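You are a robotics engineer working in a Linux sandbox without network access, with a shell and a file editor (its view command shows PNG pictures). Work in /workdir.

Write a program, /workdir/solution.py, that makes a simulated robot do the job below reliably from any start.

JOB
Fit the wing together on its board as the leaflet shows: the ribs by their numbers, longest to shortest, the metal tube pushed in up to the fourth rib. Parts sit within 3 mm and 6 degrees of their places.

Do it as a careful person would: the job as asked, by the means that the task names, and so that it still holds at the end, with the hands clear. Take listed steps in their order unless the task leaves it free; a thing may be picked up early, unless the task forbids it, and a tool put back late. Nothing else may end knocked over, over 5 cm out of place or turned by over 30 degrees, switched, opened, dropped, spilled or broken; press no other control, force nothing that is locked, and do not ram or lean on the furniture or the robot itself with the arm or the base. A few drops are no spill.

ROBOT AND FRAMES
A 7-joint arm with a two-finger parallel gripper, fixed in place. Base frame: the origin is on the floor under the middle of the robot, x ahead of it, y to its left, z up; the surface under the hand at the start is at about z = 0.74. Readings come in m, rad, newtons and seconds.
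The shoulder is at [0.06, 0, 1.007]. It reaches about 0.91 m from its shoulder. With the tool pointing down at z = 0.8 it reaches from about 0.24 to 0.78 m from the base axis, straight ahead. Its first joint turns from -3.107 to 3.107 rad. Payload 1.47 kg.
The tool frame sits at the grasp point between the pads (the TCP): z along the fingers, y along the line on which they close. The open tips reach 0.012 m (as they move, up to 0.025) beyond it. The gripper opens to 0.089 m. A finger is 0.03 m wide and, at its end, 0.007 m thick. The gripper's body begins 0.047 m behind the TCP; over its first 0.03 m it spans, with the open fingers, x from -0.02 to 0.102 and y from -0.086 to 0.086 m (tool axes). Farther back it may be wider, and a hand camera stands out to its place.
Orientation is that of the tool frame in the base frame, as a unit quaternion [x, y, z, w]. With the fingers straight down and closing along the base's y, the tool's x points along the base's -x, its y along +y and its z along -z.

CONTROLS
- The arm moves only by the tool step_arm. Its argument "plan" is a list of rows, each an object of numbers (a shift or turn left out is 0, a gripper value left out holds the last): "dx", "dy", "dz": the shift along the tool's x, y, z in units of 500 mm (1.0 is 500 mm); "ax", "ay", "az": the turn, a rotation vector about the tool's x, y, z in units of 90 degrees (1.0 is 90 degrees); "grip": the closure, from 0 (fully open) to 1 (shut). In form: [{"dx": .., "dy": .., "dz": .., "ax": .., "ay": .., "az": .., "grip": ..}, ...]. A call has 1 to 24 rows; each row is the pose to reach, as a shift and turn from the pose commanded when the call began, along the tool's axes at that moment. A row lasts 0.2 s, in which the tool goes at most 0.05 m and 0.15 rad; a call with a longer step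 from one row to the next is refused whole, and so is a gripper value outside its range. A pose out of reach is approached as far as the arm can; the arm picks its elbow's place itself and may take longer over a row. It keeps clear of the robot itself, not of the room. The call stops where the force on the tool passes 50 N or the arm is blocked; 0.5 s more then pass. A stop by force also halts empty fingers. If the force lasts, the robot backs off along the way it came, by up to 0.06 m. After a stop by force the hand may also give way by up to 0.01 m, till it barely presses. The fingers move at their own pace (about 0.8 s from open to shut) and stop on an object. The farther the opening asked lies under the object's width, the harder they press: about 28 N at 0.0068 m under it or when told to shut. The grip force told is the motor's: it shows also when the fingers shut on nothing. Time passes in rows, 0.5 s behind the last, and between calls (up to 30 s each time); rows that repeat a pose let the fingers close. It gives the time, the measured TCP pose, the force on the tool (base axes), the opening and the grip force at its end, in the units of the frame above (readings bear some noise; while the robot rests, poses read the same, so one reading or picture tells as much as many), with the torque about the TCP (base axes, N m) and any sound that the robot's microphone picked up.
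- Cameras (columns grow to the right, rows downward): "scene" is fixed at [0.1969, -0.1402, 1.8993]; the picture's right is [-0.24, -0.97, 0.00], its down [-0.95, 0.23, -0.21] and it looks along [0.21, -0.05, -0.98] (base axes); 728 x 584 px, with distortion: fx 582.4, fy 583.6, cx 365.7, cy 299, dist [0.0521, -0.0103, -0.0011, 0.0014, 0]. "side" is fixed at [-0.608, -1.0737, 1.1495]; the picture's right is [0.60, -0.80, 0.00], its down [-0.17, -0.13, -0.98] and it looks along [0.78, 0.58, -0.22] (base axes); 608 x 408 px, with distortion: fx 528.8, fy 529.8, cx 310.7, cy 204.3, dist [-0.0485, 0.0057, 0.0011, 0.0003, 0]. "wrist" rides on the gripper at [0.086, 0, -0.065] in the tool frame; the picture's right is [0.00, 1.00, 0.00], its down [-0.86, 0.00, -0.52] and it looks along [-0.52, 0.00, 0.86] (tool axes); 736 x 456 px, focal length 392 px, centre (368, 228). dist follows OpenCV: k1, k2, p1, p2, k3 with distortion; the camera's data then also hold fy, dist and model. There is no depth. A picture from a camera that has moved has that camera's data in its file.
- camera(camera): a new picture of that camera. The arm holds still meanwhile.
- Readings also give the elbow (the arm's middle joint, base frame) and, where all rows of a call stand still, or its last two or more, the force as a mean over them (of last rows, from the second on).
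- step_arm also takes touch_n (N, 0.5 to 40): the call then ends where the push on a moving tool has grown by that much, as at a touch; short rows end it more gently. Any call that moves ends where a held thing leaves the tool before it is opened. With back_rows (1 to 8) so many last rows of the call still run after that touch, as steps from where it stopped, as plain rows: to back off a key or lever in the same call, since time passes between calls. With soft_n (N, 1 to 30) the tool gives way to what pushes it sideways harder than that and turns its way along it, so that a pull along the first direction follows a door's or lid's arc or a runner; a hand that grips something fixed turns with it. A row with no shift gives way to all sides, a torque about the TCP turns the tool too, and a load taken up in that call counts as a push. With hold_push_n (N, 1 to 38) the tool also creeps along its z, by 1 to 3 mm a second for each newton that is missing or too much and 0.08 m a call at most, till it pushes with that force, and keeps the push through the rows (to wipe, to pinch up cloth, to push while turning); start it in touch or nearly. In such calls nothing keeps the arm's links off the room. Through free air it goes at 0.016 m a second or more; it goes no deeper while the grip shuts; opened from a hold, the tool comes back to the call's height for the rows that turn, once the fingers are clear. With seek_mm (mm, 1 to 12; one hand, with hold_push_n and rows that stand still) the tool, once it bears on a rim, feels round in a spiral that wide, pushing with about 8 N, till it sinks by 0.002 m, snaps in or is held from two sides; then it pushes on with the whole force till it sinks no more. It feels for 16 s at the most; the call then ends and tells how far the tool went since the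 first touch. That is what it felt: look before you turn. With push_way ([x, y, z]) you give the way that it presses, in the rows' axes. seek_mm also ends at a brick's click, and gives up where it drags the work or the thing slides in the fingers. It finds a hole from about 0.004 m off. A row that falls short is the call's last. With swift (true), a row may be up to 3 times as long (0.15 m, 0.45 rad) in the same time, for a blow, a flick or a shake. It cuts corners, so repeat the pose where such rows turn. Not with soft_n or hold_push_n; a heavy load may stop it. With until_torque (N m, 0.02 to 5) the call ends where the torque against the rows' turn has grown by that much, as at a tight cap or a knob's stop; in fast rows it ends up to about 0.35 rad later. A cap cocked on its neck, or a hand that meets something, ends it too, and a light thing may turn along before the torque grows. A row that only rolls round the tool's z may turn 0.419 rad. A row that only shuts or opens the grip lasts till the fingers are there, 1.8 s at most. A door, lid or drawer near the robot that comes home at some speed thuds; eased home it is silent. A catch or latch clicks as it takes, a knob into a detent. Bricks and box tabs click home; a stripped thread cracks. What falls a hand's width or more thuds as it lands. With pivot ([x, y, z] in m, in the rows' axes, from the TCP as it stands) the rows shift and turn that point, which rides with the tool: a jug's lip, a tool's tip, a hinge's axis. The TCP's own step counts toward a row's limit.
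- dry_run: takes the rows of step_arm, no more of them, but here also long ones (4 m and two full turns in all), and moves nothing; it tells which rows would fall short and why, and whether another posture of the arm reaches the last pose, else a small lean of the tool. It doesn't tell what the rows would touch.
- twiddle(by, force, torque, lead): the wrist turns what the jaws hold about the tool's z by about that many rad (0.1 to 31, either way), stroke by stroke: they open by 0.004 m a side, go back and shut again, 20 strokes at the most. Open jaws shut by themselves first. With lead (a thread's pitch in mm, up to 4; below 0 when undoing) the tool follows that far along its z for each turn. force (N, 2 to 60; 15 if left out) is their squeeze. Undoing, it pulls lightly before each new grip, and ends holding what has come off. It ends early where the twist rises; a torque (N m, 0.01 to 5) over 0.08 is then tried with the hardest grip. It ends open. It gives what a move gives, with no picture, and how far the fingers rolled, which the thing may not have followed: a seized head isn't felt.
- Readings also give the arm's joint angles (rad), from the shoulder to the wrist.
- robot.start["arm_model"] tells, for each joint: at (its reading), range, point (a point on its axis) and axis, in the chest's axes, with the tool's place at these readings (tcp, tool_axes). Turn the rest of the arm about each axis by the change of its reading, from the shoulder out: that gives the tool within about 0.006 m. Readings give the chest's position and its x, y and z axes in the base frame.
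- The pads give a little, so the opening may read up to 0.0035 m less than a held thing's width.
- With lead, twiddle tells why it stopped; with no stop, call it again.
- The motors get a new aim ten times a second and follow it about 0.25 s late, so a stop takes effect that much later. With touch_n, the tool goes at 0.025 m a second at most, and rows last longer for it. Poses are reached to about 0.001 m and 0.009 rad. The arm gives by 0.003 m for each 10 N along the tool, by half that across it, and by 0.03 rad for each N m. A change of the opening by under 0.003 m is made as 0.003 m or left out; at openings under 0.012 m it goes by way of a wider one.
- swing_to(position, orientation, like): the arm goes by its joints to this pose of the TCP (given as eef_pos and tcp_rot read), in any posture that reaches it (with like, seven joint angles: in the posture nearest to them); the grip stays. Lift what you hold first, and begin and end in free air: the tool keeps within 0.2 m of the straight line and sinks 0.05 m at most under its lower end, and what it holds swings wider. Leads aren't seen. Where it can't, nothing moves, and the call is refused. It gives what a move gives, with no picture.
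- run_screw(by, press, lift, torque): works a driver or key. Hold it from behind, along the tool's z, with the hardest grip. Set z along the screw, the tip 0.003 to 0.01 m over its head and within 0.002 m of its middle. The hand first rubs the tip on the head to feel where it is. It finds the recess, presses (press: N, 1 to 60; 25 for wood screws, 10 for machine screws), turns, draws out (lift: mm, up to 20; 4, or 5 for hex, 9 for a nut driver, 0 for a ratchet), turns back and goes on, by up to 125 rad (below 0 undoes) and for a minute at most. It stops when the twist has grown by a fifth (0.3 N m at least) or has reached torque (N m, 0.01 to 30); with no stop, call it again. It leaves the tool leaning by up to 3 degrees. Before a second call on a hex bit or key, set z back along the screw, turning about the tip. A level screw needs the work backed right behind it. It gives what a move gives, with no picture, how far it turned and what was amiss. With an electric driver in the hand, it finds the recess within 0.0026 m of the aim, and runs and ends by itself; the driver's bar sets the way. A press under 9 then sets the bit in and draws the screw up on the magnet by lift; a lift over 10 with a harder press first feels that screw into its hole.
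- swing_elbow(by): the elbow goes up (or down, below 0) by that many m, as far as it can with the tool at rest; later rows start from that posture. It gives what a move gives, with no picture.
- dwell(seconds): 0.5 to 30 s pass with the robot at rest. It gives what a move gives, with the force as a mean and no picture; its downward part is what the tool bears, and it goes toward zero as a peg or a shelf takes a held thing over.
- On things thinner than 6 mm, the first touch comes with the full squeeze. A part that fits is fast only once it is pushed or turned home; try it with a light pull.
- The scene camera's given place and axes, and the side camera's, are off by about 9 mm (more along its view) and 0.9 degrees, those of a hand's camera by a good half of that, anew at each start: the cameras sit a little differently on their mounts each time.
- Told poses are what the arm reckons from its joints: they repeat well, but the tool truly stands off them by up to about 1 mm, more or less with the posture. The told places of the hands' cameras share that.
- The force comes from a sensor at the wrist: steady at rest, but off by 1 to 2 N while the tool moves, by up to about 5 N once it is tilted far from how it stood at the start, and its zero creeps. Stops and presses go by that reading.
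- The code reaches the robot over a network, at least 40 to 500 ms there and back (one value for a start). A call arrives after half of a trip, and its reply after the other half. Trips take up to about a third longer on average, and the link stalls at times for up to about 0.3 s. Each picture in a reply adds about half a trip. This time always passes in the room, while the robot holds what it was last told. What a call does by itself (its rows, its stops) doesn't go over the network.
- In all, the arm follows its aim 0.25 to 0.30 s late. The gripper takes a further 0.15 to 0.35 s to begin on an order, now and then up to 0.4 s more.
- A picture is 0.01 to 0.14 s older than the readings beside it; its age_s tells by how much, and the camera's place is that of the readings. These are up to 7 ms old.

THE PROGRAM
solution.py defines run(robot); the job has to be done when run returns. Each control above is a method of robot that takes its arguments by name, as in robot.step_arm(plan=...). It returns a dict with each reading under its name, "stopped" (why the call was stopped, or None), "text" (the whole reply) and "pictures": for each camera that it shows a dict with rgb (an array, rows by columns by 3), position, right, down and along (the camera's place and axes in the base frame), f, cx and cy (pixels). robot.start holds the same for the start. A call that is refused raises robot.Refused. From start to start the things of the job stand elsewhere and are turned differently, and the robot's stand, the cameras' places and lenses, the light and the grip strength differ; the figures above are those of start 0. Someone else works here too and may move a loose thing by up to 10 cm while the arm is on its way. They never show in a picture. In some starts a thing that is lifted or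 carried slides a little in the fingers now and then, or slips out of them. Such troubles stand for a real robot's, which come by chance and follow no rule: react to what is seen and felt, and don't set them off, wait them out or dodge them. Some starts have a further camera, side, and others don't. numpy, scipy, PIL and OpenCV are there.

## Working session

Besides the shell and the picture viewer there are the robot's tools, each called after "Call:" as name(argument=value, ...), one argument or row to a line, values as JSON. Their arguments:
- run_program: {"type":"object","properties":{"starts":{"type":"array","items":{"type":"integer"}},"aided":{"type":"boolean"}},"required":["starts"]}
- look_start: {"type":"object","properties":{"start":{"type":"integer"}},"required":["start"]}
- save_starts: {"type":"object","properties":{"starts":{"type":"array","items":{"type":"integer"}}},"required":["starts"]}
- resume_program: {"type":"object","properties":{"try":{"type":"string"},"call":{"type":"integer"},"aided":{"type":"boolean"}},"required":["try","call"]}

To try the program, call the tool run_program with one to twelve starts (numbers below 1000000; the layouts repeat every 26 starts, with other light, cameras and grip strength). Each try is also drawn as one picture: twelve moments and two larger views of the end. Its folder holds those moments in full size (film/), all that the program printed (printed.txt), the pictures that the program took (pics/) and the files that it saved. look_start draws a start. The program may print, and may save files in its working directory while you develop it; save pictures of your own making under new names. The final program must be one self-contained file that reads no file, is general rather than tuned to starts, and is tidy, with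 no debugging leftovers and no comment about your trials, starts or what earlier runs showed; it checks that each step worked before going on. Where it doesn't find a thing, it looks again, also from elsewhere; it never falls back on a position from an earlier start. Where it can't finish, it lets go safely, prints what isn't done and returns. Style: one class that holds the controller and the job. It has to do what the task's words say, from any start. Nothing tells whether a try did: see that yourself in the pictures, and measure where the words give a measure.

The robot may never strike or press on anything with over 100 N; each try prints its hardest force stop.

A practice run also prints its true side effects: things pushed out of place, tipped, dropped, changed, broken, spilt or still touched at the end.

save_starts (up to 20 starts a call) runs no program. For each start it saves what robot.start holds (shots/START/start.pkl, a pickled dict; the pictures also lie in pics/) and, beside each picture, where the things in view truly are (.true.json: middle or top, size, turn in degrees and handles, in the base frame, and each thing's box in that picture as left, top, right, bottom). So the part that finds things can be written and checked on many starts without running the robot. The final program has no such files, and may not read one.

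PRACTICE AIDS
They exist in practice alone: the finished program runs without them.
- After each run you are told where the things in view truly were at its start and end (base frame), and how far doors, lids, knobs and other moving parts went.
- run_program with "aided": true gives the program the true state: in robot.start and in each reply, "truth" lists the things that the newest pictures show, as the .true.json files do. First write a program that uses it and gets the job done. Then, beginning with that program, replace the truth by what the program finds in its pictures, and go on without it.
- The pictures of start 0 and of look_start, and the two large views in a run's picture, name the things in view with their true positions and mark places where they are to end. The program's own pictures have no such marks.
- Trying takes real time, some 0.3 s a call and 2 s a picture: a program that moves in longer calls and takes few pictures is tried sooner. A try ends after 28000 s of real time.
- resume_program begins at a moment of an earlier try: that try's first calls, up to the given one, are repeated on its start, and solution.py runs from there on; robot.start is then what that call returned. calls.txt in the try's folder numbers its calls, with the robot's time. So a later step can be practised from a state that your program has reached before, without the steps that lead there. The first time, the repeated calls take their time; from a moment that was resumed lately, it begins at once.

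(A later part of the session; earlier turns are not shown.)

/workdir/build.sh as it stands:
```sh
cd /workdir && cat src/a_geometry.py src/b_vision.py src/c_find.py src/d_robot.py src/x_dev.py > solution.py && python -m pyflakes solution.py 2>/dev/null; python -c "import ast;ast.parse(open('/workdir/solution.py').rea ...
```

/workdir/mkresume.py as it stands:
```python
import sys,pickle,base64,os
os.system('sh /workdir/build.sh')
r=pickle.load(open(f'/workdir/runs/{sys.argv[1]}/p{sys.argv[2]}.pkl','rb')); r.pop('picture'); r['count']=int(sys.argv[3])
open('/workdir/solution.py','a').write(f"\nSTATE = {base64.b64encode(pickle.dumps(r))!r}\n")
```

```bash
cd /workdir; python - <<'E'
import glob,re
pics=sorted(int(re.findall(r'(\d+)_wrist',f)[0]) for f in glob.glob('runs/053_start172/pics/*_wrist.png'))
calls=[l.split() for l in open('runs/053_start172/calls.txt')]
cams=[c for c in calls if c[-1]=='camera']
print(len(pics),len(cams))
for p,c in list(zip(pics[::-1],cams[::-1]))[::-1][:16]: print(p,c)
E
sed -n 335,372p runs/053_start172/calls.txt | tr '\n' ';'; echo; grep -n "=====\|#pic" runs/054_start172/log.txt | cut -c1-40 | sed -n 55,100p | tr '\n' ';'; grep -n "def resting" -A28 src/a_geometry.py; grep -n "def posture_of" -A45 src/*.py | cut -d- -f3- ; grep -n "def section" -A22 src/*.py | cut -d- -f3-
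```

```text
107 106
2 ['2', '1.3', 's', 'camera']
9 ['8', '9.8', 's', 'camera']
15 ['13', '14.9', 's', 'camera']
21 ['18', '19.5', 's', 'camera']
27 ['23', '25.6', 's', 'camera']
33 ['28', '31.7', 's', 'camera']
39 ['33', '39.9', 's', 'camera']
45 ['38', '44.9', 's', 'camera']
51 ['43', '52.7', 's', 'camera']
57 ['48', '60.1', 's', 'camera']
63 ['53', '66.0', 's', 'camera']
69 ['58', '73.5', 's', 'camera']
76 ['64', '80.0', 's', 'camera']
80 ['67', '84.8', 's', 'camera']
91 ['76', '97.7', 's', 'camera']
97 ['81', '103.6', 's', 'camera']
335 475.2 s step_arm;336 476.4 s step_arm;337 477.8 s step_arm;338 480.7 s step_arm;339 481.9 s swing_to;340 482.6 s step_arm;341 483.7 s dwell;342 483.8 s camera;343 489.4 s step_arm;344 491.8 s swing_to;345 492.8 s step_arm;346 493.8 s dwell;347 493.9 s camera;348 494.8 s step_arm;349 497.0 s step_arm;350 498.4 s swing_to;351 499.2 s step_arm;352 500.3 s dwell;353 500.4 s camera;354 505.8 s step_arm;355 506.9 s swing_to;356 507.7 s step_arm;357 508.7 s dwell;358 508.8 s camera;359 509.9 s step_arm;360 512.0 s step_arm;361 513.2 s step_arm;362 514.4 s step_arm;363 515.8 s step_arm;364 516.6 s step_arm;365 519.2 s step_arm;366 520.3 s swing_to;367 521.0 s step_arm;368 522.1 s dwell;369 522.1 s camera;370 527.4 s step_arm;371 529.0 s swing_to;372 530.8 s step_arm;
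281:   #pic 48 e[-0.6 -0.3  0.   2.  -2.;284:[359] ===== rib 2;289:   #pic 49 e[ 0.  -0.2  0.2 -1.2 -1.;296:   #pic 50 e[ 0.1  0.3 -1.  -4.5 -3.;307:   #pic 51 e[-0.2  0.4 -0.8 -2.2 -3.;310:[387] ===== rib 3;315:   #pic 52 e[ 0.6 -0.1 -0.  -0.7  1.;322:   #pic 53 e[ 0.4 -0.2 -1.1 -1.9 -2.;333:   #pic 54 e[-0.1  0.  -0.3 -3.5  1.;336:[417] ===== rib 4;341:   #pic 55 e[ 0.2 -0.3 -0.1 -2.1 -0.;351:[436] ===== rib 4;355:   #pic 56 e[ 0.4 -0.2 -0.3  1.8 -1.;360:   #pic 57 e[-0.1  0.1 -0.3 -0.4 -1.;364:   #pic 58 e[ 0.5  0.  -0.1  0.8 -2.;369:   #pic 59 e[ 0.4 -0.3 -0.5  2.1  0.;373:   #pic 60 e[ 0.2 -0.2 -0.1 -1.6  2.;378:   #pic 61 e[ 0.2  0.1 -0.3 -3.2  0.;382:   #pic 62 e[ 0.1 -0.2 -0.2 -4.   0.;388:   #pic 63 e[ 0.3  0.3 -0.3  1.7 -0.;393:[496] ===== rib 4;397:   #pic 64 e[ 0.  -0.   0.2 -2.5 -0.;402:   #pic 65 e[-0.  -0.1 -0.3  2.8 -1.;406:   #pic 66 e[ 0.1 -0.3 -0.3 -1.5 -5.;412:   #pic 67 e[-0.3  0.3 -0.  -2.3 -3.;423:   #pic 68 e[ 0.1 -0.1 -0.2 -4.   3.;427:   #pic 69 e[-0.3  0.1  0.4 -4.2 -1.;439:   #pic 70 e[-0.3 -0.2 -0.1 -4.7 -3.;442:[562] ===== leading edge;446:   #pic 71 e[ 0.2 -0.4  0.3 -0.5 -3.;449:[566] ===== trailing edge;453:   #pic 72 e[ 0.6 -0.2  0.2 -0.9  0.;456:[572] ===== rib 1;460:   #pic 73 e[ 0.3  0.1 -0.2  2.2 -3.;463:[576] ===== rib 2;467:   #pic 74 e[-0.3  0.2 -0.  -0.3 -2.;470:[580] ===== rib 3;474:   #pic 75 e[ 0.2 -0.4 -0.1 -0.5 -2.;477:[584] ===== rib 4;481:   #pic 76 e[-0.1 -0.3 -0.4 -0.4 -2.;484:[587] ===== rib 5;489:   #pic 77 e[ 0.4 -0.2 -1.  -2.4 -0.;496:   #pic 78 e[-0.7  0.9  0.7  1.9 -3.;507:   #pic 79 e[-0.  -0.4 -0.2 -1.5 -2.;510:[619] ===== rib 6;515:   #pic 80 e[ 0.4 -0.3 -0.6  1.4 -1.;259:def resting(body, roll):
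260-    """The pose that rolls a body and lays it centred on the plane z = 0."""
261-    _, y, z = apply(pose(roll=roll), body.corners).T
262-    return pose(0, -(y.min() + y.max()) / 2, -z.min(), roll=roll)
263-
264-
265-def posture_of(part, roll):
266-    """A part that has rolled by an angle, as a part of its own; its place is where it can be laid down."""
267-    posture = copy(part)
268-    posture.roll, posture.offset, posture.tips = roll, resting(part.body, roll), None
269-    posture.body = posture.shape = moved(part.body, posture.offset)
270-    _, posture.width, posture.height = np.ptp(posture.body.corners, axis=0)
271-    posture.spots = {part.balance + step: abs(step) / 100 + 2 * (abs(step) > 9)
272-                     for step in range(-168, 169, 8 if part.kind == 'rib' else 24)
273-                     if abs(part.balance + step) < part.length / 2 + 5}
274-    if part.kind == 'spar':
275-        posture.material = 'rib'
276-        posture.place = pose(-5, 6, 8, roll=0.45) if abs(roll) > 2.5 else part.place
277-    elif part.kind == 'tip':
278-        posture.tips, posture.place = 5, pose(100, -99)
279-    elif part.kind == 'tube':
280-        posture.place = pose(0, 152, TABLE_Z - BOARD_Z)
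281-    elif part.kind == 'rib' and roll:
282-        side, (u, v, _) = 2 * np.sign(roll), part.place[:3, 3]
283-        posture.place = pose(np.clip(u + 12, -140, 140), v - 7, 13, np.pi / 2)
284-        if abs(roll) > 0.7:
285-            posture.material = 'face'
286-            posture.shape = moved(prism(part.body.faces[0][:, ::2], 1, side - 0.01, side + 0.01), posture.offset)
287-    elif part.kind != 'rib':
src/a_geometry.py:265:def posture_of(part, roll):
    """A part that has rolled by an angle, as a part of its own; its place is where it can be laid down."""
    posture = copy(part)
    posture.roll, posture.offset, posture.tips = roll, resting(part.body, roll), None
    posture.body = posture.shape = moved(part.body, posture.offset)
    _, posture.width, posture.height = np.ptp(posture.body.corners, axis=0)
    posture.spots = {part.balance + step: abs(step) / 100 + 2 * (abs(step) > 9)
                     for step in range(-168, 169, 8 if part.kind == 'rib' else 24)
                     if abs(part.balance + step) < part.length / 2 + 5}
    if part.kind == 'spar':
        posture.material = 'rib'
        posture.place = pose(-5, 6, 8, roll=0.45) if abs(roll) > 2.5 else part.place
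    elif part.kind == 'tip':
        posture.tips, posture.place = 5, pose(100, -99)
    elif part.kind == 'tube':
        posture.place = pose(0, 152, TABLE_Z - BOARD_Z)
    elif part.kind == 'rib' and roll:
        side, (u, v, _) = 2 * np.sign(roll), part.place[:3, 3]
        posture.place = pose(np.clip(u + 12, -140, 140), v - 7, 13, np.pi / 2)
        if abs(roll) > 0.7:
            posture.material = 'face'
            posture.shape = moved(prism(part.body.faces[0][:, ::2], 1, side - 0.01, side + 0.01), posture.offset)
    elif part.kind != 'rib':
        posture.crosswise, posture.place = True, pose(-5, -7, 12.6, -np.pi / 2, 0.0296)
        posture.spots = {135: 0, -135: 0, 150: 0.3, -150: 0.3, 0: 4}
    return posture


def section(part, spot):
    """The middle and the width of a part where the fingers close on it, and the height that their tips go to."""
    x, y, z = part.body.samples[:, 0].T
    near = abs(x - spot) < 15
    y, z = y[near], z[near]
    tips = z.min() - 1 if np.ptp(y) > 10 else max(z.min() - 1, z.max() - 14)
    return (y.min() + y.max()) / 2, np.ptp(y), tips if part.tips is None else part.tips


def make_parts():
    """The parts in the leaflet's order."""
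    nose = prism([(-4.5, 0), (3, 0), (4.5, 2), (4.5, 5.5), (1.8, 10.2), (-4.5, 14)], 0, -167, 167)
    wedge = prism([(11, 0), (11, 8), (-11, 4), (-11, 0)], 0, -167, 167)
    tube = prism([(4 * np.cos(a), 4 + 4 * np.sin(a)) for a in np.arange(16) * np.pi / 8], 0, -85, 85)
    spar_spots, edge_spots = (0, -18, 24, 55, -72, 80, -103, 103), (0, -24, 24, -55, 55, -80, 80, -103, 103)
    ribs = [make_part(f'rib {i + 1}', 'rib', rib_shape(chord(u)), pose(u, 46.35 - 0.22 * chord(u), 0, np.pi / 2),
                      7, (max(0, 10 - 3 * i), -6), (90, -90, 50, -50, 25, -25))
            for i, u in enumerate(range(-159, 150, 44))]
src/a_geometry.py:293:def section(part, spot):
    """The middle and the width of a part where the fingers close on it, and the height that their tips go to."""
    x, y, z = part.body.samples[:, 0].T
    near = abs(x - spot) < 15
    y, z = y[near], z[near]
    tips = z.min() - 1 if np.ptp(y) > 10 else max(z.min() - 1, z.max() - 14)
    return (y.min() + y.max()) / 2, np.ptp(y), tips if part.tips is None else part.tips


def make_parts():
    """The parts in the leaflet's order."""
    nose = prism([(-4.5, 0), (3, 0), (4.5, 2), (4.5, 5.5), (1.8, 10.2), (-4.5, 14)], 0, -167, 167)
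    wedge = prism([(11, 0), (11, 8), (-11, 4), (-11, 0)], 0, -167, 167)
    tube = prism([(4 * np.cos(a), 4 + 4 * np.sin(a)) for a in np.arange(16) * np.pi / 8], 0, -85, 85)
    spar_spots, edge_spots = (0, -18, 24, 55, -72, 80, -103, 103), (0, -24, 24, -55, 55, -80, 80, -103, 103)
    ribs = [make_part(f'rib {i + 1}', 'rib', rib_shape(chord(u)), pose(u, 46.35 - 0.22 * chord(u), 0, np.pi / 2),
                      7, (max(0, 10 - 3 * i), -6), (90, -90, 50, -50, 25, -25))
            for i, u in enumerate(range(-159, 150, 44))]
    return [
        make_part('main spar', 'spar', spar_shape(14, 0), pose(-5, 40), 4, spar_spots, (90, -90, 180)),
        make_part('rear spar', 'spar', spar_shape(12, 0.05449), pose(-5, -27.6, 0, 0.05449), 3.5, spar_spots,
                  (90, -90, 180)),
        make_part('leading edge', 'edge', nose, pose(-5, 82.82, 0, -0.03816), 0.5, edge_spots, (90, -120)),
```

```bash
cd /workdir; python mkresume.py 054_start172 80 1; printf '\nLIMIT = 5\n' >> solution.py; tail -c 200 solution.py
```

```text
QHlP6yYAlvzI+g/AAAAAAAAAADmZFqC31KEQKuYAlvzI+i/1m0KuXUB5T8AAAAAAAAAAOD2RVS/GXZAAAAAAAAAAAAAAAAAAAAAAAAAAAAAAPA//zlUnk8dh0AAAAAAAAAAAAAAAAAAAAAAAAAAAAAAAAAAAAAAAADwP5R0lGKMBWNvdW50lEsBdS4='

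LIMIT = 5
```

Call:
resume_program(
  try="053_start172",
  call=337,
)

```text
start 172: the program ran to its end; ended at 675 s after 147 calls; force stops 0; side effects: none; picture: runs/055_start172/film.png
truly, at the start (base frame, m): main spar middle [0.606, 0.095, 0.759], turned 46.0 degrees; rear spar middle [0.605, 0.052, 0.759], turned 50.0 degrees; leading edge middle [0.673, 0.028, 0.759], turned 46.0 degrees; trailing edge middle [0.702, 0.0, 0.756], turned 46.0 degrees; carbon spar middle [0.65, 0.05, 0.756], turned 46.0 degrees; joiner tube middle [0.731, -0.028, 0.756], turned 46.0 degrees; plywood rib middle [0.276, 0.688, 0.757], turned -81.0 degrees; plywood rib middle [0.287, 0.611, 0.757], turned -81.0 degrees; plywood rib middle [0.268, 0.74, 0.756], turned -81.0 degrees; plywood rib middle [0.295, 0.56, 0.756], turned -81.0 degrees; plywood rib middle [0.279, 0.662, 0.756], turned -81.0 degrees; plywood rib middle [0.272, 0.714, 0.755], turned -81.0 degrees; plywood rib middle [0.291, 0.585, 0.755], turned -81.0 degrees; plywood rib middle [0.283, 0.637, 0.754], turned -81.0 degrees; wing tip block middle [0.163, 0.453, 0.748], turned 56.0 degrees; building board middle [0.407, 0.265, 0.753], turned -45.0 degrees
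truly, at the end (base frame, m): main spar middle [0.432, 0.296, 0.767], turned -45.0 degrees; rear spar middle [0.385, 0.248, 0.766], turned -42.0 degrees; leading edge middle [0.461, 0.328, 0.767], turned -47.0 degrees; trailing edge middle [0.352, 0.219, 0.764], turned -39.0 degrees; carbon spar middle [0.65, 0.05, 0.756], turned 46.0 degrees; joiner tube middle [0.732, -0.026, 0.756], turned 47.0 degrees; plywood rib middle [0.298, 0.381, 0.773], turned -45.0 degrees; plywood rib middle [0.33, 0.351, 0.773], turned -45.0 degrees; plywood rib middle [0.362, 0.32, 0.772], turned -45.0 degrees; plywood rib middle [0.394, 0.29, 0.772], turned -45.0 degrees; plywood rib middle [0.426, 0.26, 0.772], turned -45.0 degrees; plywood rib middle [0.458, 0.23, 0.771], turned -45.0 degrees; plywood rib middle [0.291, 0.585, 0.755], turned -81.0 degrees; plywood rib middle [0.283, 0.636, 0.754], turned -81.0 degrees; wing tip block middle [0.163, 0.453, 0.748], turned 56.0 degrees; building board middle [0.406, 0.265, 0.753], turned -45.0 degrees
rib 6: the fingers did not get round it
rib 6: it had fallen over and is laid down again
enough
```

```bash
cd /workdir; cp final_v13.py solution.py; sed -n 1,75p runs/055_start172/log.txt | cut -c1-250
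```

```text
[478] ===== main spar
[478] ===== rear spar
[478] ===== leading edge
[478] ===== trailing edge
[478] ===== rib 1
[478] ===== rib 2
[478] ===== rib 3
[478] ===== rib 4
[478] ===== rib 5
[478] ===== rib 6
   ~480.9 at [ 246.4  670.  1069.9] h74 e[ 0.3  0.1  0.2 -3.5  0.9 -1.4] F[-0.2, -1.0, -0.8] M[0.19, -0.07, 0.01] o88.8 g0.1  
   ~482.0 at [ 246.4  670.  1069.9] h74 e[-0.4  0.4 -0.3  0.  -1.5  0.9] F[-0.3, -1.1, -0.6] M[0.18, -0.07, 0.01] o88.8 g0.0 swing 
   ~482.8 at [ 246.4  670.  1069.9] h74 e[-0.4  0.1 -0.   0.3 -1.  -0.3] F[-0.1, -1.0, -0.6] M[0.17, -0.05, 0.02] o88.8 g0.1  
   #pic 1 e[-0.4  0.1 -0.  -0.4 -3.7 -1.9] j[1.285, 0.36, 0.017, 1.492, -0.01, 0.749, 0.005]
[484] guesses [(1.98, array([270., 718.]))]
   ~489.8 at [284.6 644.4 865. ] h101 e[ 0.6 -1.1  0.8  0.5  0.6 -0.9] F[-0.5, -2.6, -0.9] M[0.31, -0.04, -0.12] o88.8 g0.2  
   ~492.2 at [284.6 644.4 865. ] h101 e[-0.1 -0.   0.5  0.5  0.6 -0.9] F[-0.5, -2.4, -1.0] M[0.31, -0.03, -0.11] o88.8 g0.0 swing 
   ~493.2 at [284.6 644.4 811.9] h101 e[ 0.4 -0.1  0.4  2.4  2.6 -1.6] F[-0.6, -2.4, -0.9] M[0.29, -0.04, -0.13] o88.8 g0.0  
   #pic 2 e[ 0.2 -0.2  0.   3.2 -2.  -1.9] j[0.234, 1.216, 1.124, 1.95, 0.237, -0.244, -1.464]
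   ~495.1 at [284.6 644.4 835. ] h101 e[-0.7 -0.   0.2  1.9 -0.5 -0.1] F[-0.2, -2.5, -0.8] M[0.3, -0.01, -0.09] o88.8 g0.1  
   ~497.6 at [259.1 679.2 905.9] h74 e[ 0.3  0.5  0.3  2.5 -2.3 -0.3] F[0.3, -1.3, -0.6] M[0.21, 0.0, 0.05] o88.8 g0.1  
   ~499.6 at [259.1 679.2 905.9] h74 e[ 0.2  0.3  0.4 -2.1  2.5  3. ] F[0.1, -1.3, -0.9] M[0.24, -0.02, 0.05] o88.8 g0.1 swing 
   ~500.4 at [259.1 679.2 905.9] h74 e[ 0.1  0.3  0.5  0.6 -0.9  2.1] F[0.0, -1.3, -0.6] M[0.22, -0.02, 0.04] o88.8 g0.0  
   #pic 3 e[ 0.1  0.3  0.5 -0.7 -1.4  1. ] j[0.808, 0.637, 0.557, 1.649, -0.653, 0.449, 0.426]
[501] identified rib 6 -90 [268.6 721.7 750.8] ypr[ 9.3 -0.2  0.8] 0.99
[501] grip 5.12 [-74.2  -5.9  27.5] ypr[  0.  -20.1 180. ] [196.3 703.8 778.3] ypr[  9.3 -20.1 180. ] 10.5
   ~506.6 at [241.1 717.2 865. ] h9 e[ 0.1 -0.8  0.1 -0.5 -1.2  1.9] F[0.1, 0.4, 0.0] M[-0.05, 0.0, 0.0] o19.9 g0.1  
   ~507.7 at [241.1 717.2 865. ] h9 e[-0.2 -0.   0.2 -2.3  0.9 -0.6] F[0.0, 0.4, -0.3] M[-0.04, -0.03, -0.01] o19.9 g0.1 swing 
   ~509.2 at [241.1 717.2 821.3] h9 e[ 0.8 -0.6 -1.9 -2.7  0.6  1.6] F[0.4, 0.0, -0.4] M[0.0, 0.02, 0.01] o19.9 g0.0  
   #pic 4 e[ 1.1 -0.4 -1.8 -3.2  0.6 -0.6] j[1.445, 1.122, -0.068, 0.777, -0.298, 1.15, 1.368]
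[510] hover [ 0.2 -0.2  0.3  0.  -0.   0.8] 159
   ~512.2 at [196.5 703.6 806.6] h9 e[-0.2 -0.6 -0.1 -2.9  0.6  2.3] F[-0.2, -0.2, -0.4] M[0.03, -0.05, 0.02] o19.9 g0.1  
   ~514.4 at [196.5 703.6 778.6] h9 e[ 0.3 -0.3  0.7 -2.9  0.6  2.3] F[-0.3, 0.3, -0.3] M[-0.04, -0.06, -0.01] o19.9 g0.0 {'touch_n': 5} 
   ~515.6 at [196.5 703.6 778.6] h9 e[ 0.4 -0.3  0.6 -2.9  0.6  2.3] F[-0.1, 0.0, 0.0] M[0.0, -0.03, 0.01] o0.0 g22.5  
[516] TROUBLE rib 6 the fingers did not get round it
   ~516.8 at [196.5 703.6 778.6] h9 e[ 0.3 -0.3  0.4 -2.9  0.6  2.3] F[-0.1, 0.2, -0.3] M[-0.03, -0.04, 0.0] o12.0 g0.1  
   ~518.2 at [196.5 703.6 823.6] h9 e[ 0.3 -0.1  0.2 -1.   0.7  2.6] F[0.1, 0.4, -0.7] M[-0.05, -0.04, -0.01] o12.0 g0.0  
[518] ===== rib 6
   ~519.0 at [196.5 703.6 835. ] h9 e[ 0.2  0.1  0.4 -2.9  0.6  2.3] F[0.1, 0.0, -0.4] M[0.0, -0.02, 0.01] o12.0 g0.1  
   ~521.7 at [ 257.4  683.2 1069.9] h74 e[ 0.4 -0.4  0.4 -1.5  5.6 -1.7] F[-0.4, -1.3, -0.7] M[0.23, -0.1, 0.0] o88.8 g0.0  
   ~523.0 at [ 257.4  683.2 1069.9] h74 e[ 0.4  0.8  0.1  2.9 -4.  -0.9] F[-0.2, -1.0, -0.8] M[0.19, -0.06, 0.01] o88.8 g0.0 swing 
   ~523.8 at [ 257.4  683.2 1069.9] h74 e[ 0.  -0.1  0.5  2.9 -4.  -0.9] F[-0.4, -1.2, -1.0] M[0.23, -0.09, 0.0] o88.8 g0.1  
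   #pic 5 e[ 0.  -0.   0.5  1.5 -5.2 -2.9] j[1.3, 0.424, -0.014, 1.398, 0.012, 0.778, -0.009]
[525] guesses [(1.98, array([271., 719.]))]
   ~530.5 at [280.6 648.1 865. ] h99 e[-0.2 -0.7  0.7  2.3 -1.9  0.4] F[-0.6, -2.4, -1.1] M[0.32, -0.04, -0.12] o88.8 g0.0  
   ~532.1 at [280.6 648.1 865. ] h99 e[ 0.3 -2.5  1.1  0.5  1.  -2.5] F[-1.0, -2.5, -1.4] M[0.37, -0.06, -0.16] o88.8 g0.2 swing 
   ~533.9 at [280.6 648.1 818. ] h99 e[ 0.9 -0.  -0.5  0.5  1.  -2.5] F[-1.0, -2.6, -1.1] M[0.35, -0.07, -0.18] o88.8 g0.1  
   #pic 6 e[ 0.8 -0.  -0.4  2.3 -2.6 -2.8] j[0.323, 1.115, 0.878, 1.922, -0.562, -0.298, -0.574]
   ~535.8 at [280.6 648.1 835. ] h99 e[-0.2 -0.2 -0.3  1.  -0.8 -0.4] F[-0.4, -2.6, -1.3] M[0.36, -0.03, -0.1] o88.8 g0.0  
   ~538.0 at [257.4 683.2 912. ] h74 e[-0.2  0.3 -0.4  3.7 -3.   2.2] F[-0.4, -1.4, -0.9] M[0.25, -0.08, 0.01] o88.8 g0.1  
   ~539.6 at [257.4 683.2 912. ] h74 e[ 0.   0.2 -0.2 -0.7  1.3 -1.5] F[-0.1, -1.3, -0.9] M[0.23, -0.05, 0.03] o88.8 g0.0 swing 
   ~540.4 at [257.4 683.2 912. ] h74 e[ 0.1  0.1 -0.2 -0.7  1.3 -1.5] F[-0.2, -1.2, -0.7] M[0.21, -0.06, 0.02] o88.8 g0.1  
   #pic 7 e[ 0.1  0.1 -0.2 -0.3 -1.5 -4.3] j[0.805, 0.642, 0.576, 1.627, -0.653, 0.473, 0.414]
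[541] identified rib 6 -50 [269.4 716.  746.7] ypr[  9.3  -0.2 -39.8] 0.98
[541] grip 9.79 [-65.7  -5.9  23.9] ypr[  0.   0. 180.] [204.5 705.  775.1] ypr[  9.3  -0.2 180. ] 10.5
   ~547.8 at [264.9 721.  865. ] h9 e[-30.8  22.6  -0.6   1.8  -0.6  -3.1] F[-0.6, -0.3, -0.3] M[0.06, -0.12, 0.01] o15.6 g0.1  out of reach, approached as far as the arm can: row 14 (row 14: the arm is stretched; short by 0.003 m and 0.0 rad)
   ~548.7 at [238.2 693.7 905.5] h10 e[-0.7  1.  30.3 -0.2  2.  -0. ] F[-0.5, 0.2, -0.2] M[-0.02, -0.08, 0.01] o15.6 g0.1  out of reach, approached as far as the arm can: row 1 (row 1: the arm is stretched; short by 0.03 m and 0.0 rad)
[549] swing refused it found no way there; nothing moved
   ~549.6 at [264.9 721.  827.5] h9 e[-29.4  23.  -43.5   3.5   3.6  -3.1] F[-0.6, 0.2, -0.6] M[-0.03, -0.1, 0.0] o15.6 g0.1  out of reach, approached as far as the arm can: row 1 (row 1: the arm is stretched; short by 0.026 m and 0.0 rad)
   #pic 8 e[-0.2 -0.1 -0.  -2.3 -2.3 -0.6] j[1.255, 1.237, 0.333, 0.389, -0.318, 1.531, 1.215]
[551] hover [ 0.1  0.  -0.4  0.  -0.  -0.4] 171
   ~552.0 at [204.5 705.  802.7] h9 e[-0.2 -0.1 -0.1 -2.3  1.1 -3.6] F[-0.7, 0.2, -0.7] M[-0.03, -0.12, 0.02] o15.6 g0.1  
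   ~554.2 at [204.6 705.1 774.7] h9 e[ 0.3 -0.3  0.2 -0.3  1.3 -3.6] F[-0.4, 0.2, -0.4] M[-0.01, -0.07, 0.01] o15.6 g0.1 {'touch_n': 5} 
   ~555.4 at [204.6 705.1 774.7] h9 e[ 0.2 -0.4  0.1 -0.3  1.3  2.4] F[-0.5, 0.1, -0.1] M[-0.01, -0.09, 0.01] o10.3 g27.7  
   ~556.7 at [204.6 705.1 804.7] h9 e[-0.3  0.   0.1 -0.2 -0.7  2.4] F[-0.9, 0.4, -0.7] M[-0.07, -0.15, 0.01] o10.3 g27.8  
   ~561.8 at [418.9 165.8 820.5] h45 e[-1.6 -0.2  0.5 -2.9 -4.7  2.8] F[-0.9, 0.3, -0.6] M[-0.05, -0.14, 0.02] o10.0 g27.5  
   #pic 9 e[-1.3 -0.4  0.5 -3.1 -5.2  2. ] j[0.234, 0.01, 0.199, 2.508, -0.007, 0.627, -0.344]
[563] board [ 0.21  0.07  0.18 -0.03 -0.08 -0.85] 189
[563] in hand [ 2.53 -0.98 -0.    0.   -0.    1.25] 9
   ~563.8 at [419.1 165.9 813.6] h45 e[-1.3 -0.6  0.  -2.9 -4.6  1.9] F[-0.8, 0.3, -0.3] M[-0.04, -0.14, 0.01] o10.0 g28.1  
   ~567.2 at [419.1 165.9 793.6] h45 e[-0.7 -0.7 -0.9 -1.8 -2.   1.9] F[-1.3, 0.1, 1.5] M[0.02, -0.14, 0.03] o10.0 g28.4 {'touch_n': 5} 
[567] lowered [-0.7 -0.7  2.1 -1.8 -2.   1.9]
   ~568.3 at [419.1 165.9 793.6] h45 e[-0.6 -0.4 -0.1 -1.8 -2.   1.9] F[0.1, 0.0, 1.4] M[0.02, -0.08, 0.0] o17.5 g0.1  
   ~569.7 at [419.1 165.9 838.6] h45 e[-0.7 -1.   0.1 -1.8 -2.   1.9] F[-0.4, 0.2, -0.5] M[-0.03, -0.08, 0.0] o17.5 g0.1  
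[570] TROUBLE rib 6 it had fallen over and is laid down again
```

```bash
cd /workdir; grep -n "def crowding" -A48 src/c_find.py | cut -d- -f2-; grep -n "def identify" -A40 src/c_find.py | cut -d- -f2-; grep -n "def strain" -A22 src/*.py | cut -d- -f3-; grep -n "^[A-Z_]* = " src/*.py | cut -c1-170; python - <<'E'
import cv2, numpy as np, glob
names=['460','486','512','538','564','590','615','641','667','693','712','718']
ims=[]
for n in names:
    im=cv2.imread(f'/workdir/runs/053_start172/pics/{n}_wrist.png'); im=cv2.resize(im,(460,285),interpolation=cv2.INTER_AREA); cv2.putText(im,n,(5,20),0,0.7,(255,255,255),2); ims.append(im)
cv2.imwrite('/workdir/v/172.png',np.vstack([np.hstack(ims[i:i+3]) for i in (0,3,6,9)]))
E
```

```text
269:def crowding(view, part, place):
    """For each spot along a part, the share of the room for the fingers that something else takes up."""
    shares = {}
    for spot in part.spots:
        middle, width, _ = section(part, spot)
        points = apply(place, [(spot + x, middle + side * (width / 2 + y), 0)
                               for x in range(-16, 17, 4) for y in (4, 7, 10, 14) for side in (-1, 1)])
        colours = colours_at(view, points)
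        shares[spot] = 1 - (is_table(colours) | is_paper(colours, view.white)).mean()
    return shares


def open_side(view, part, place):
    """The side of a part, 1 or -1, on which there is much more bare table than on the other, or else 0."""
    points = np.array(list(product(np.linspace(-0.45, 0.45, 19) * part.length, part.width / 2 + np.array([5, 9, 13]), [0])))
    left, right = (is_table(colours_at(view, apply(place, points * (1, side, 1)))).mean() for side in (1, -1))
    return np.sign(left - right) * (abs(left - right) > 0.3)


def clings(part, before, after, place, height):
    """Whether the wood beside a part has come along with it, when the part was lifted between two views."""
    points = apply(place, list(product(range(-140, 141, 2), (-34, -28, -22, -16, -10, 10, 16, 22, 28, 34), [0])))
    signs = []
    for view, lift, own in ((before, 0, 0), (after, 0, height), (after, height, height)):
        itself = cv2.dilate(paint(view, part.shape, view.seen @ raised(place, own)), np.ones((13, 13), np.uint8))
        pixels = project(view, apply(view.seen, points + (0, 0, lift))).astype(np.float32)[None]
        signs.append(cv2.remap(materials(view)['rib'] * (itself == 0), pixels[..., 0], pixels[..., 1], cv2.INTER_NEAREST)[0])
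    was, stayed, came = np.array(signs)[:, np.all(signs, 0)]
    return 1.3 * (came != was).sum() + 8 < (stayed != was).sum()


def upright(part, place):
    """A fitted pose without its roll, which the fingers take out, and without a pitch that is mere noise."""
    yaw, pitch, _ = Rotation.from_matrix(place[:3, :3]).as_euler('ZYX')
    middle = pose(*apply(place, (0, 0, part.height / 2)), yaw, pitch if abs(pitch) > 0.015 else 0)
    return middle @ pose(z=-part.height / 2)


def as_gripped(part, posture, place):
    """The posture, with its pose, that the fingers will hold when they close on a part that lies so."""
    if part.kind == 'tip' and place[2, 2] < 0.997:
        held = part if len(part.blocked) % 2 else posture_of(part, 0.0)
        held.pose = place
        return held
    slant = 0.4 if part.width > 20 else 0.25
    if abs(posture.roll + roll_of(place)) < slant:
        posture, place = part, place @ posture.offset
    if abs(roll_of(place)) > slant:
        roll = posture.roll + roll_of(place)
246:def identify(parts, wide, guess, views, surfaces):
    """The posture and pose that best explain a loose thing, which may have fallen over or lie aslant.

    Also returns the share of the outline that the pictures bear out.
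    """
    def trial(posture, start):
        roll = 200 if posture.width > 20 or posture.kind == 'rib' and posture.roll else 5
        place, count = fit(posture, start, views, [4, 3, 4, roll, 40, 20], (14, 14, 8, 4, 2.5, 2))
        edge_on = posture.material == 'face' and abs(posture.roll + roll_of(place)) < 0.5
        wrong = edge_on or abs(roll_of(place)) > 1.15 or in_wing(views, posture.shape, place)
        return 0 if wrong else count, posture, place

    options = [trial(posture, laid(wide, posture, guess, surface) @ pose(yaw=turn))
               for part in parts for posture in (part, *part.fallen) for surface in surfaces for turn in (0, np.pi)]
    options.sort(key=lambda option: -option[0])
    for _, posture, place in options[:3]:
        options += [trial(posture, place @ pose(step)) for step in (-24, -12, 0, 12, 24)]
        if posture.kind in ('spar', 'edge'):
            options += [trial(posture, slid(views, posture, place) @ pose(yaw=turn)) for turn in (0, np.pi)]
    count, posture, place = max(options, key=lambda option: option[0])
    return posture, place, count / max(1, sum(len(outline(view, posture.shape, view.seen @ place)[0]) for view in views))


def crowding(view, part, place):
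    """For each spot along a part, the share of the room for the fingers that something else takes up."""
    shares = {}
    for spot in part.spots:
        middle, width, _ = section(part, spot)
        points = apply(place, [(spot + x, middle + side * (width / 2 + y), 0)
                               for x in range(-16, 17, 4) for y in (4, 7, 10, 14) for side in (-1, 1)])
        colours = colours_at(view, points)
        shares[spot] = 1 - (is_table(colours) | is_paper(colours, view.white)).mean()
    return shares


def open_side(view, part, place):
    """The side of a part, 1 or -1, on which there is much more bare table than on the other, or else 0."""
    points = np.array(list(product(np.linspace(-0.45, 0.45, 19) * part.length, part.width / 2 + np.array([5, 9, 13]), [0])))
    left, right = (is_table(colours_at(view, apply(place, points * (1, side, 1)))).mean() for side in (1, -1))
    return np.sign(left - right) * (abs(left - right) > 0.3)

src/a_geometry.py:114:def strain(tool):
    """How hard a pose is for the arm: 0 when easy, over 1 at the end of its reach or of its wrist's turn."""
    wrist = apply(tool, (0, 0, -247)) - SHOULDER
    axial = wrist @ tool[:3, 2]
    stretch = np.hypot(axial, np.sqrt(wrist @ wrist - axial ** 2) - 76)
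    turn = abs(wrap(heading_of(tool) - bearing_of(tool[:3, 3])))
    return max(0.0, (stretch - 600) / 40, (230 - stretch) / 40, (turn - 2.3) / 0.6) ** 2 + 10 * (stretch > 644)


def intrusion(tool, width, points):
    """How deep the deepest of some points lies under or between the fingers, as they go round a part of this width."""
    x, y, z = apply(inverse(tool), points).T
    return np.min([17 - abs(x), width / 2 + 12 - abs(y), fingertip(width) - z], 0).max(initial=0)


def path(start, end, stride):
    """Poses from start to end, a row apart, turning the way that the wrist's last joint allows."""
    ends = []
    for matrix in (start, end):
        yaw, pitch, roll = Rotation.from_matrix(matrix[:3, :3]).as_euler('ZYX')
        bearing = bearing_of(matrix[:3, 3])
        ends.append(np.r_[matrix[:3, 3], bearing + wrap(yaw - bearing), pitch, roll % (2 * np.pi)])
    change = ends[1] - ends[0]
src/a_geometry.py:15:TABLE_Z = 740.0
src/a_geometry.py:16:BOARD_Z = 760.0
src/a_geometry.py:17:RACK_Z = 744.0
src/a_geometry.py:18:REST_Z = 752.0
src/a_geometry.py:19:SHOULDER = np.array([60.0, 0.0, 1007.0])
src/a_geometry.py:20:FULL_OPENING = 88.9
src/a_geometry.py:21:CAMERA_TILT = 0.5429
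src/a_geometry.py:22:CRUISE_Z = 865.0
src/a_geometry.py:23:TIPPING = 1.134
src/a_geometry.py:24:ATTEMPTS = 14
src/a_geometry.py:25:LOOKOUTS = ((425, 20), (320, -110), (0, 60), (620, 160), (560, -140), (380, 260), (-425, 20), (-320, -110), (0, -120),
src/a_geometry.py:27:SHIFTS = ((0, 0), (0.7, 0), (-0.7, 0), (0, 0), (1.4, 0), (-1.4, 0), (0, 1), (0, -1), (2.6, 0), (-2.6, 0))
src/a_geometry.py:28:POKES = ((0, 0), (0, 1.4), (0, 2.8), (0, -1.4), (0, 4.2), (1.2, 0.7), (-1.2, 0.7), (1.2, -0.7), (-1.2, -0.7), (0, -2.8))
src/a_geometry.py:100:CAMERA = pose(86, 0, -65, 0, -CAMERA_TILT) @ pose(yaw=np.pi / 2)
src/a_geometry.py:101:HAND = np.array([(0, 0, 25), (115, 25, -60), (115, -25, -60), (115, 0, -110), (0, 70, -50), (0, -70, -50),
src/b_vision.py:5:TABLE_TINT = np.array([-0.28, -0.21])
src/b_vision.py:168:NO_MARKS = np.zeros((0, 3)), np.zeros((0, 2)), np.zeros((0, 2))
src/c_find.py:328:RACK = SimpleNamespace(material='rib', shape=prism(box_outline(100, 4), 0, -106, 106))
src/x_dev.py:64:LIMIT = 5
src/x_dev.py:65:STATE = None
src/x_dev.py:66:DROPS = None
src/x_dev.py:67:EXPERIMENT = None
```

View /workdir/v/172.png

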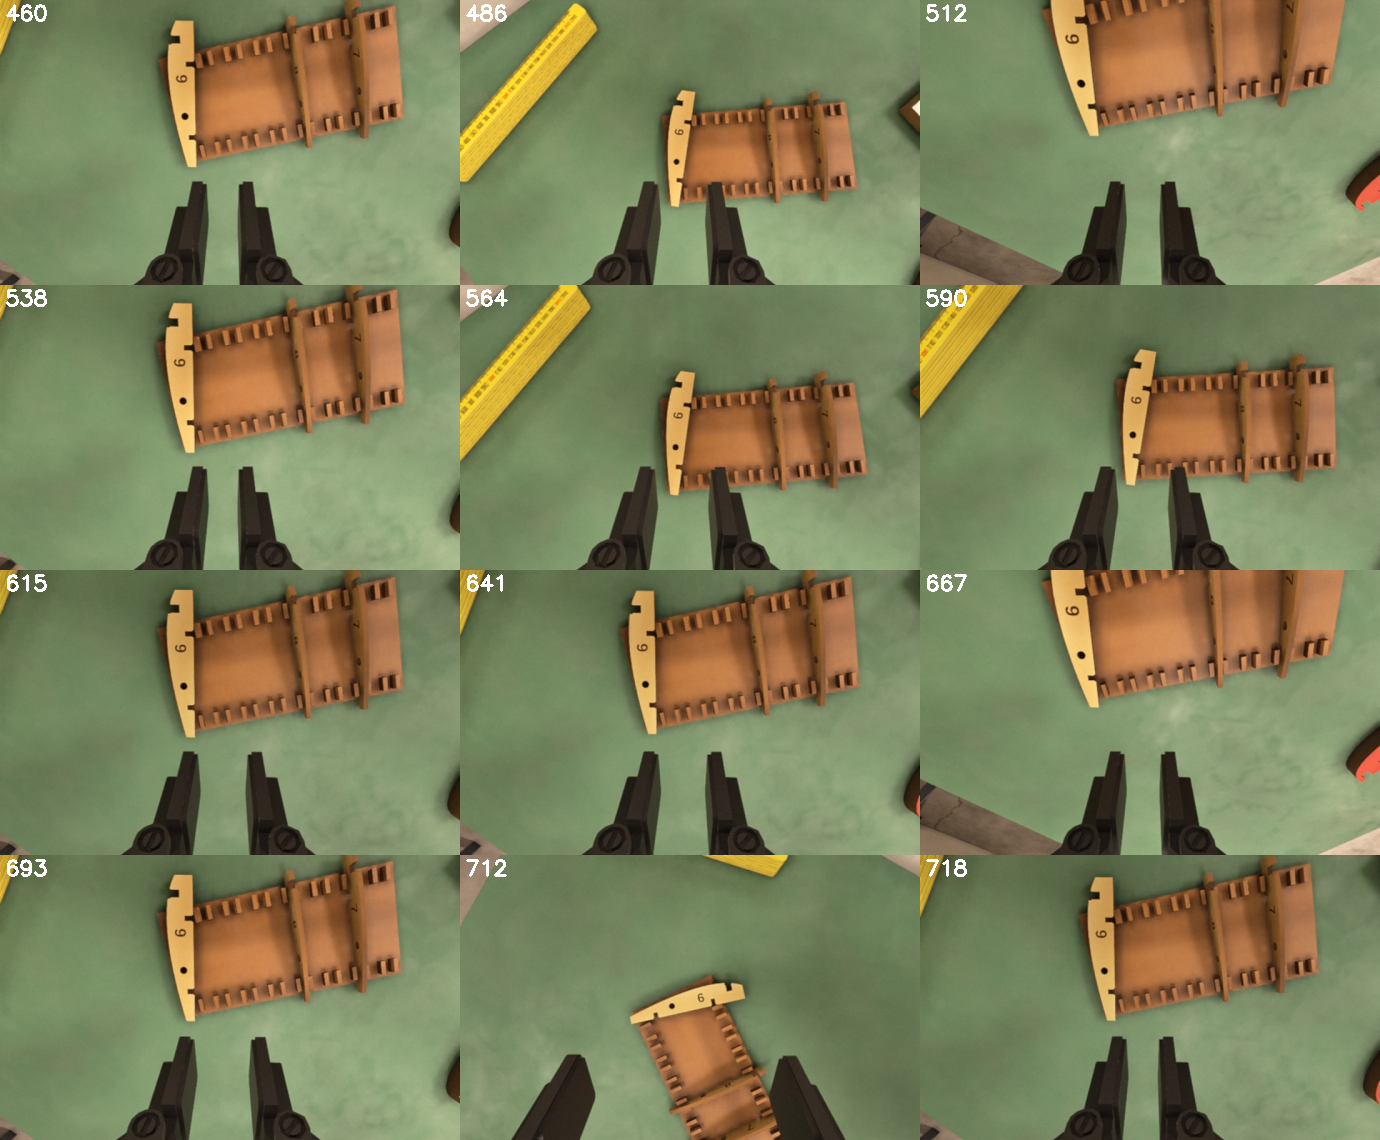

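```bash
cd /workdir; grep -n "def as_gripped" -A26 src/c_find.py | cut -d- -f2-; grep -n "def overlap" -A12 src/*.py | cut -d- -f3-; grep -n "def hand" -A8 src/a_geometry.py | cut -d- -f2-; grep -n "crowding" src/*.py | cut -c1-170; grep -n "def make_part(" -A16 src/a_geometry.py | cut -d- -f2-; python - <<'E'
import dis, runpy
ns=runpy.run_path('final_v13.py')
for p in ns['make_parts']():
    if p.kind=='rib': print(p.name, round(p.length,1), round(p.height,1), round(p.balance,1), [(round(f.roll,2), round(f.width,1), round(f.height,1)) for f in p.fallen])
E
sed -n 75,135p runs/055_start172/log.txt | grep -v "^   ~" | cut -c1-200; grep -n "camera" runs/053_start172/calls.txt | sed -n 58,72p | tr '\n' ';'
```

```text
307:def as_gripped(part, posture, place):
    """The posture, with its pose, that the fingers will hold when they close on a part that lies so."""
    if part.kind == 'tip' and place[2, 2] < 0.997:
        held = part if len(part.blocked) % 2 else posture_of(part, 0.0)
        held.pose = place
        return held
    slant = 0.4 if part.width > 20 else 0.25
    if abs(posture.roll + roll_of(place)) < slant:
        posture, place = part, place @ posture.offset
    if abs(roll_of(place)) > slant:
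        roll = posture.roll + roll_of(place)
    elif posture.roll < -2 and place[2, 3] > BOARD_Z + 8:
        roll = -np.pi / 2
    else:
        posture.pose = upright(posture, place)
        return posture
    held = posture_of(part, roll)
    held.pose = place @ posture.offset @ inverse(held.offset)
    return held


RACK = SimpleNamespace(material='rib', shape=prism(box_outline(100, 4), 0, -106, 106))


def fit_rack(views, guess):
    """The rack's pose, and for each view a map of the wood that shows beyond its floor."""
    rack, _ = fit(RACK, raised(guess, TABLE_Z - guess[2, 3]), views, [4, 4, 0.01, 0.01, 0.01, 30], (12, 6, 3, 2))
src/c_find.py:121:def overlap(place, length, other, other_length, reach):
    """Whether a bar lies along another one, within a reach to either side."""
    x, y, _ = apply(inverse(other) @ place, np.outer(np.linspace(-0.5, 0.5, 9), (length, 0, 0))).T
    return ((abs(x) < other_length / 2) & (abs(y) < reach)).mean() > 0.3


def bar_size(part):
    """The rectangle that a part fills when seen from above."""
    if part.kind == 'tip':
        return 104, 24
    if part.material == 'face':
        return part.length, 12
    return part.length, 22 if part.width > 20 else min(part.width, 6)
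90:def hand(point, heading, lean=0.0, roll=0.0):
    """The tool pointing down, its camera toward heading and its fingers leaning that way."""
    return pose(*point, heading, -lean, np.pi + roll)


def fingertip(opening):
    """How far the fingertips reach beyond the TCP."""
    return np.sqrt(55.0 ** 2 - (35.465 - (FULL_OPENING - opening) / 2) ** 2) - 30.0

src/a_geometry.py:252:                           tips=tips, spots={spot: abs(spot - spots[0]) / 150 for spot in spots}, crowding={},
src/c_find.py:269:def crowding(view, part, place):
src/d_robot.py:329:                found.crowding = crowding(above, found, found.pose)
src/d_robot.py:358:                found.crowding = {} if found is part else crowding(views[0], found, found.pose)
src/d_robot.py:390:                room = 15 * part.crowding.get(-spot if way else spot, 0) + 2 * intrusion(tool, width, work)
243:def make_part(name, kind, body, place, tips, spots, rolls=(), face=None):
    """A part with its place on the board.

    tips is the height above its underside to which the fingertips go, spots are the points along it where
    the fingers find room at that place, and rolls are the angles by which it can fall over.
    """
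    length, width, height = np.ptp(body.corners, axis=0)
    part = SimpleNamespace(name=name, kind=kind, material=kind, body=body, shape=face or body, place=place,
                           length=length, width=width, height=height, roll=0.0, offset=np.eye(4),
                           tips=tips, spots={spot: abs(spot - spots[0]) / 150 for spot in spots}, crowding={},
                           balance=0.05 * length * (kind == 'rib'), crosswise=False,
                           pose=None, hint=None, last_seen=None, blocked=[], open_side=0, fitted=False)
    part.fallen = [posture_of(part, roll) for roll in np.radians(rolls)]
    return part


def resting(body, roll):
rib 1 156.0 26.6 7.8 [(np.float64(1.57), np.float64(26.6), np.float64(4.0)), (np.float64(-1.57), np.float64(26.6), np.float64(4.0)), (np.float64(0.87), np.float64(22.9), np.float64(20.2)), (np.float64(-0.87), np.float64(22.9), np.float64(20.2)), (np.float64(0.44), np.float64(14.9), np.float64(25.8)), (np.float64(-0.44), np.float64(14.9), np.float64(25.8))]
rib 2 150.0 25.8 7.5 [(np.float64(1.57), np.float64(25.8), np.float64(4.0)), (np.float64(-1.57), np.float64(25.8), np.float64(4.0)), (np.float64(0.87), np.float64(22.3), np.float64(19.6)), (np.float64(-0.87), np.float64(22.3), np.float64(19.6)), (np.float64(0.44), np.float64(14.5), np.float64(25.0)), (np.float64(-0.44), np.float64(14.5), np.float64(25.0))]
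rib 3 144.0 24.9 7.2 [(np.float64(1.57), np.float64(24.9), np.float64(4.0)), (np.float64(-1.57), np.float64(24.9), np.float64(4.0)), (np.float64(0.87), np.float64(21.7), np.float64(19.1)), (np.float64(-0.87), np.float64(21.7), np.float64(19.1)), (np.float64(0.44), np.float64(14.2), np.float64(24.3)), (np.float64(-0.44), np.float64(14.2), np.float64(24.3))]
rib 4 138.0 24.1 6.9 [(np.float64(1.57), np.float64(24.1), np.float64(4.0)), (np.float64(-1.57), np.float64(24.1), np.float64(4.0)), (np.float64(0.87), np.float64(21.0), np.float64(18.5)), (np.float64(-0.87), np.float64(21.0), np.float64(18.5)), (np.float64(0.44), np.float64(13.8), np.float64(23.5)), (np.float64(-0.44), np.float64(13.8), np.float64(23.5))]
rib 5 132.0 23.2 6.6 [(np.float64(1.57), np.float64(23.2), np.float64(4.0)), (np.float64(-1.57), np.float64(23.2), np.float64(4.0)), (np.float64(0.87), np.float64(20.4), np.float64(18.0)), (np.float64(-0.87), np.float64(20.4), np.float64(18.0)), (np.float64(0.44), np.float64(13.4), np.float64(22.8)), (np.float64(-0.44), np.float64(13.4), np.float64(22.8))]
rib 6 126.0 22.4 6.3 [(np.float64(1.57), np.float64(22.4), np.float64(4.0)), (np.float64(-1.57), np.float64(22.4), np.float64(4.0)), (np.float64(0.87), np.float64(19.7), np.float64(17.5)), (np.float64(-0.87), np.float64(19.7), np.float64(17.5)), (np.float64(0.44), np.float64(13.1), np.float64(22.0)), (np.float64(-0.44), np.float64(13.1), np.float64(22.0))]
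rib 7 120.0 21.6 6.0 [(np.float64(1.57), np.float64(21.6), np.float64(4.0)), (np.float64(-1.57), np.float64(21.6), np.float64(4.0)), (np.float64(0.87), np.float64(19.1), np.float64(16.9)), (np.float64(-0.87), np.float64(19.1), np.float64(16.9)), (np.float64(0.44), np.float64(12.7), np.float64(21.2)), (np.float64(-0.44), np.float64(12.7), np.float64(21.2))]
rib 8 114.0 20.7 5.7 [(np.float64(1.57), np.float64(20.7), np.float64(4.0)), (np.float64(-1.57), np.float64(20.7), np.float64(4.0)), (np.float64(0.87), np.float64(18.4), np.float64(16.4)), (np.float64(-0.87), np.float64(18.4), np.float64(16.4)), (np.float64(0.44), np.float64(12.4), np.float64(20.5)), (np.float64(-0.44), np.float64(12.4), np.float64(20.5))]
[570] TROUBLE rib 6 it had fallen over and is laid down again
[572] ===== rib 6
   #pic 10 e[ 0.1 -0.1 -0.1 -4.4 -3.8  1. ] j[0.014, -0.672, 0.403, 2.489, 0.421, 0.771, -0.312]
[577] guesses [(1.76, array([631., -18.])), (1.84, array([473., 217.])), (1.84, array([587.,  98.])), (1.43, array([732., -13.])), (1.64, array([675., 111.])), (1.54, array([746.,  47.]))]
   #pic 11 e[ 0.4 -0.1 -0.2 -7.3  0.8 -5.2] j[0.648, 0.117, -0.23, 2.169, 0.15, 0.906, 1.103]
   #pic 12 e[ 0.6  0.2 -1.  -0.2  2.8 -4.4] j[-0.141, -0.527, 0.733, 2.73, 0.86, 0.372, -0.623]
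[595] identified rib 6 -90 [466.3 214.8 772.7] ypr[39.1 -1.8  0.7] 0.9
[595] grip 0.0 [ 6.3 -0.1 24. ] ypr[  0.   0. 180.] [470.6 218.2 796.9] ypr[ 39.1  -1.8 180. ] 22.3
   #pic 13 e[-0.  -0.5 -0.4  0.7  1.8 -4.1] j[0.461, 0.099, 0.023, 2.302, 0.01, 0.707, -0.213]
[603] hover [ 0.3 -0.1  0.7  0.  -0.   0.7] 168
   #pic 14 e[-0.2 -0.1  0.5  1.9 -4.   0.9] j[0.969, -0.106, -0.318, 2.601, -0.003, -1.035, 1.541]
[623] tipped 103 4.0
   #pic 15 e[-0.   0.2 -0.3  0.8  0.7 -0.6] j[0.447, 0.241, 0.079, 2.262, -0.024, 0.635, -0.243]
[631] board [ 0.13  0.06  0.18 -0.18 -0.3   0.79] 226
[631] in hand [-0.72  0.22  0.   -0.   -0.    1.68] 28
[635] lowered [ 0.1  0.4 -4.9  2.5  2.3  0.1]
   #pic 16 e[-0.3  0.4  0.2 -2.5 -6.  -2.4] j[0.333, 0.134, 0.031, 2.269, 0.056, 0.651, -0.466]
[643] board [ 0.02 -0.33 -0.05 -0.05  0.01 -0.71] 315
[643] inspected rib 6 [ 0.  -0.1 -0.2 -0.   4.2 -0.9] 113 0.5
[643] ===== leading edge
   #pic 17 e[-0.   0.1  0.4 -3.2  4.6 -1.6] j[0.644, 0.454, 0.058, 1.621, -0.033, 1.161, -0.037]
[647] board [-0.1   0.19  0.15 -0.1  -0.13 -0.72] 398
[647] inspected leading edge [-0.  -0.3 -0.3 -0.   3.4 -1.5] 235 1.1
[647] ===== trailing edge
358:358 508.8 s camera;369:369 522.1 s camera;374:374 531.9 s camera;380:380 538.2 s camera;385:385 546.5 s camera;396:396 562.5 s camera;401:401 572.2 s camera;407:407 580.2 s camera;412:412 589.6 s camera;420:420 600.8 s camera;425:425 609.7 s camera;431:431 615.2 s camera;436:436 624.9 s camera;444:444 634.1 s camera;449:449 643.5 s camera;
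```

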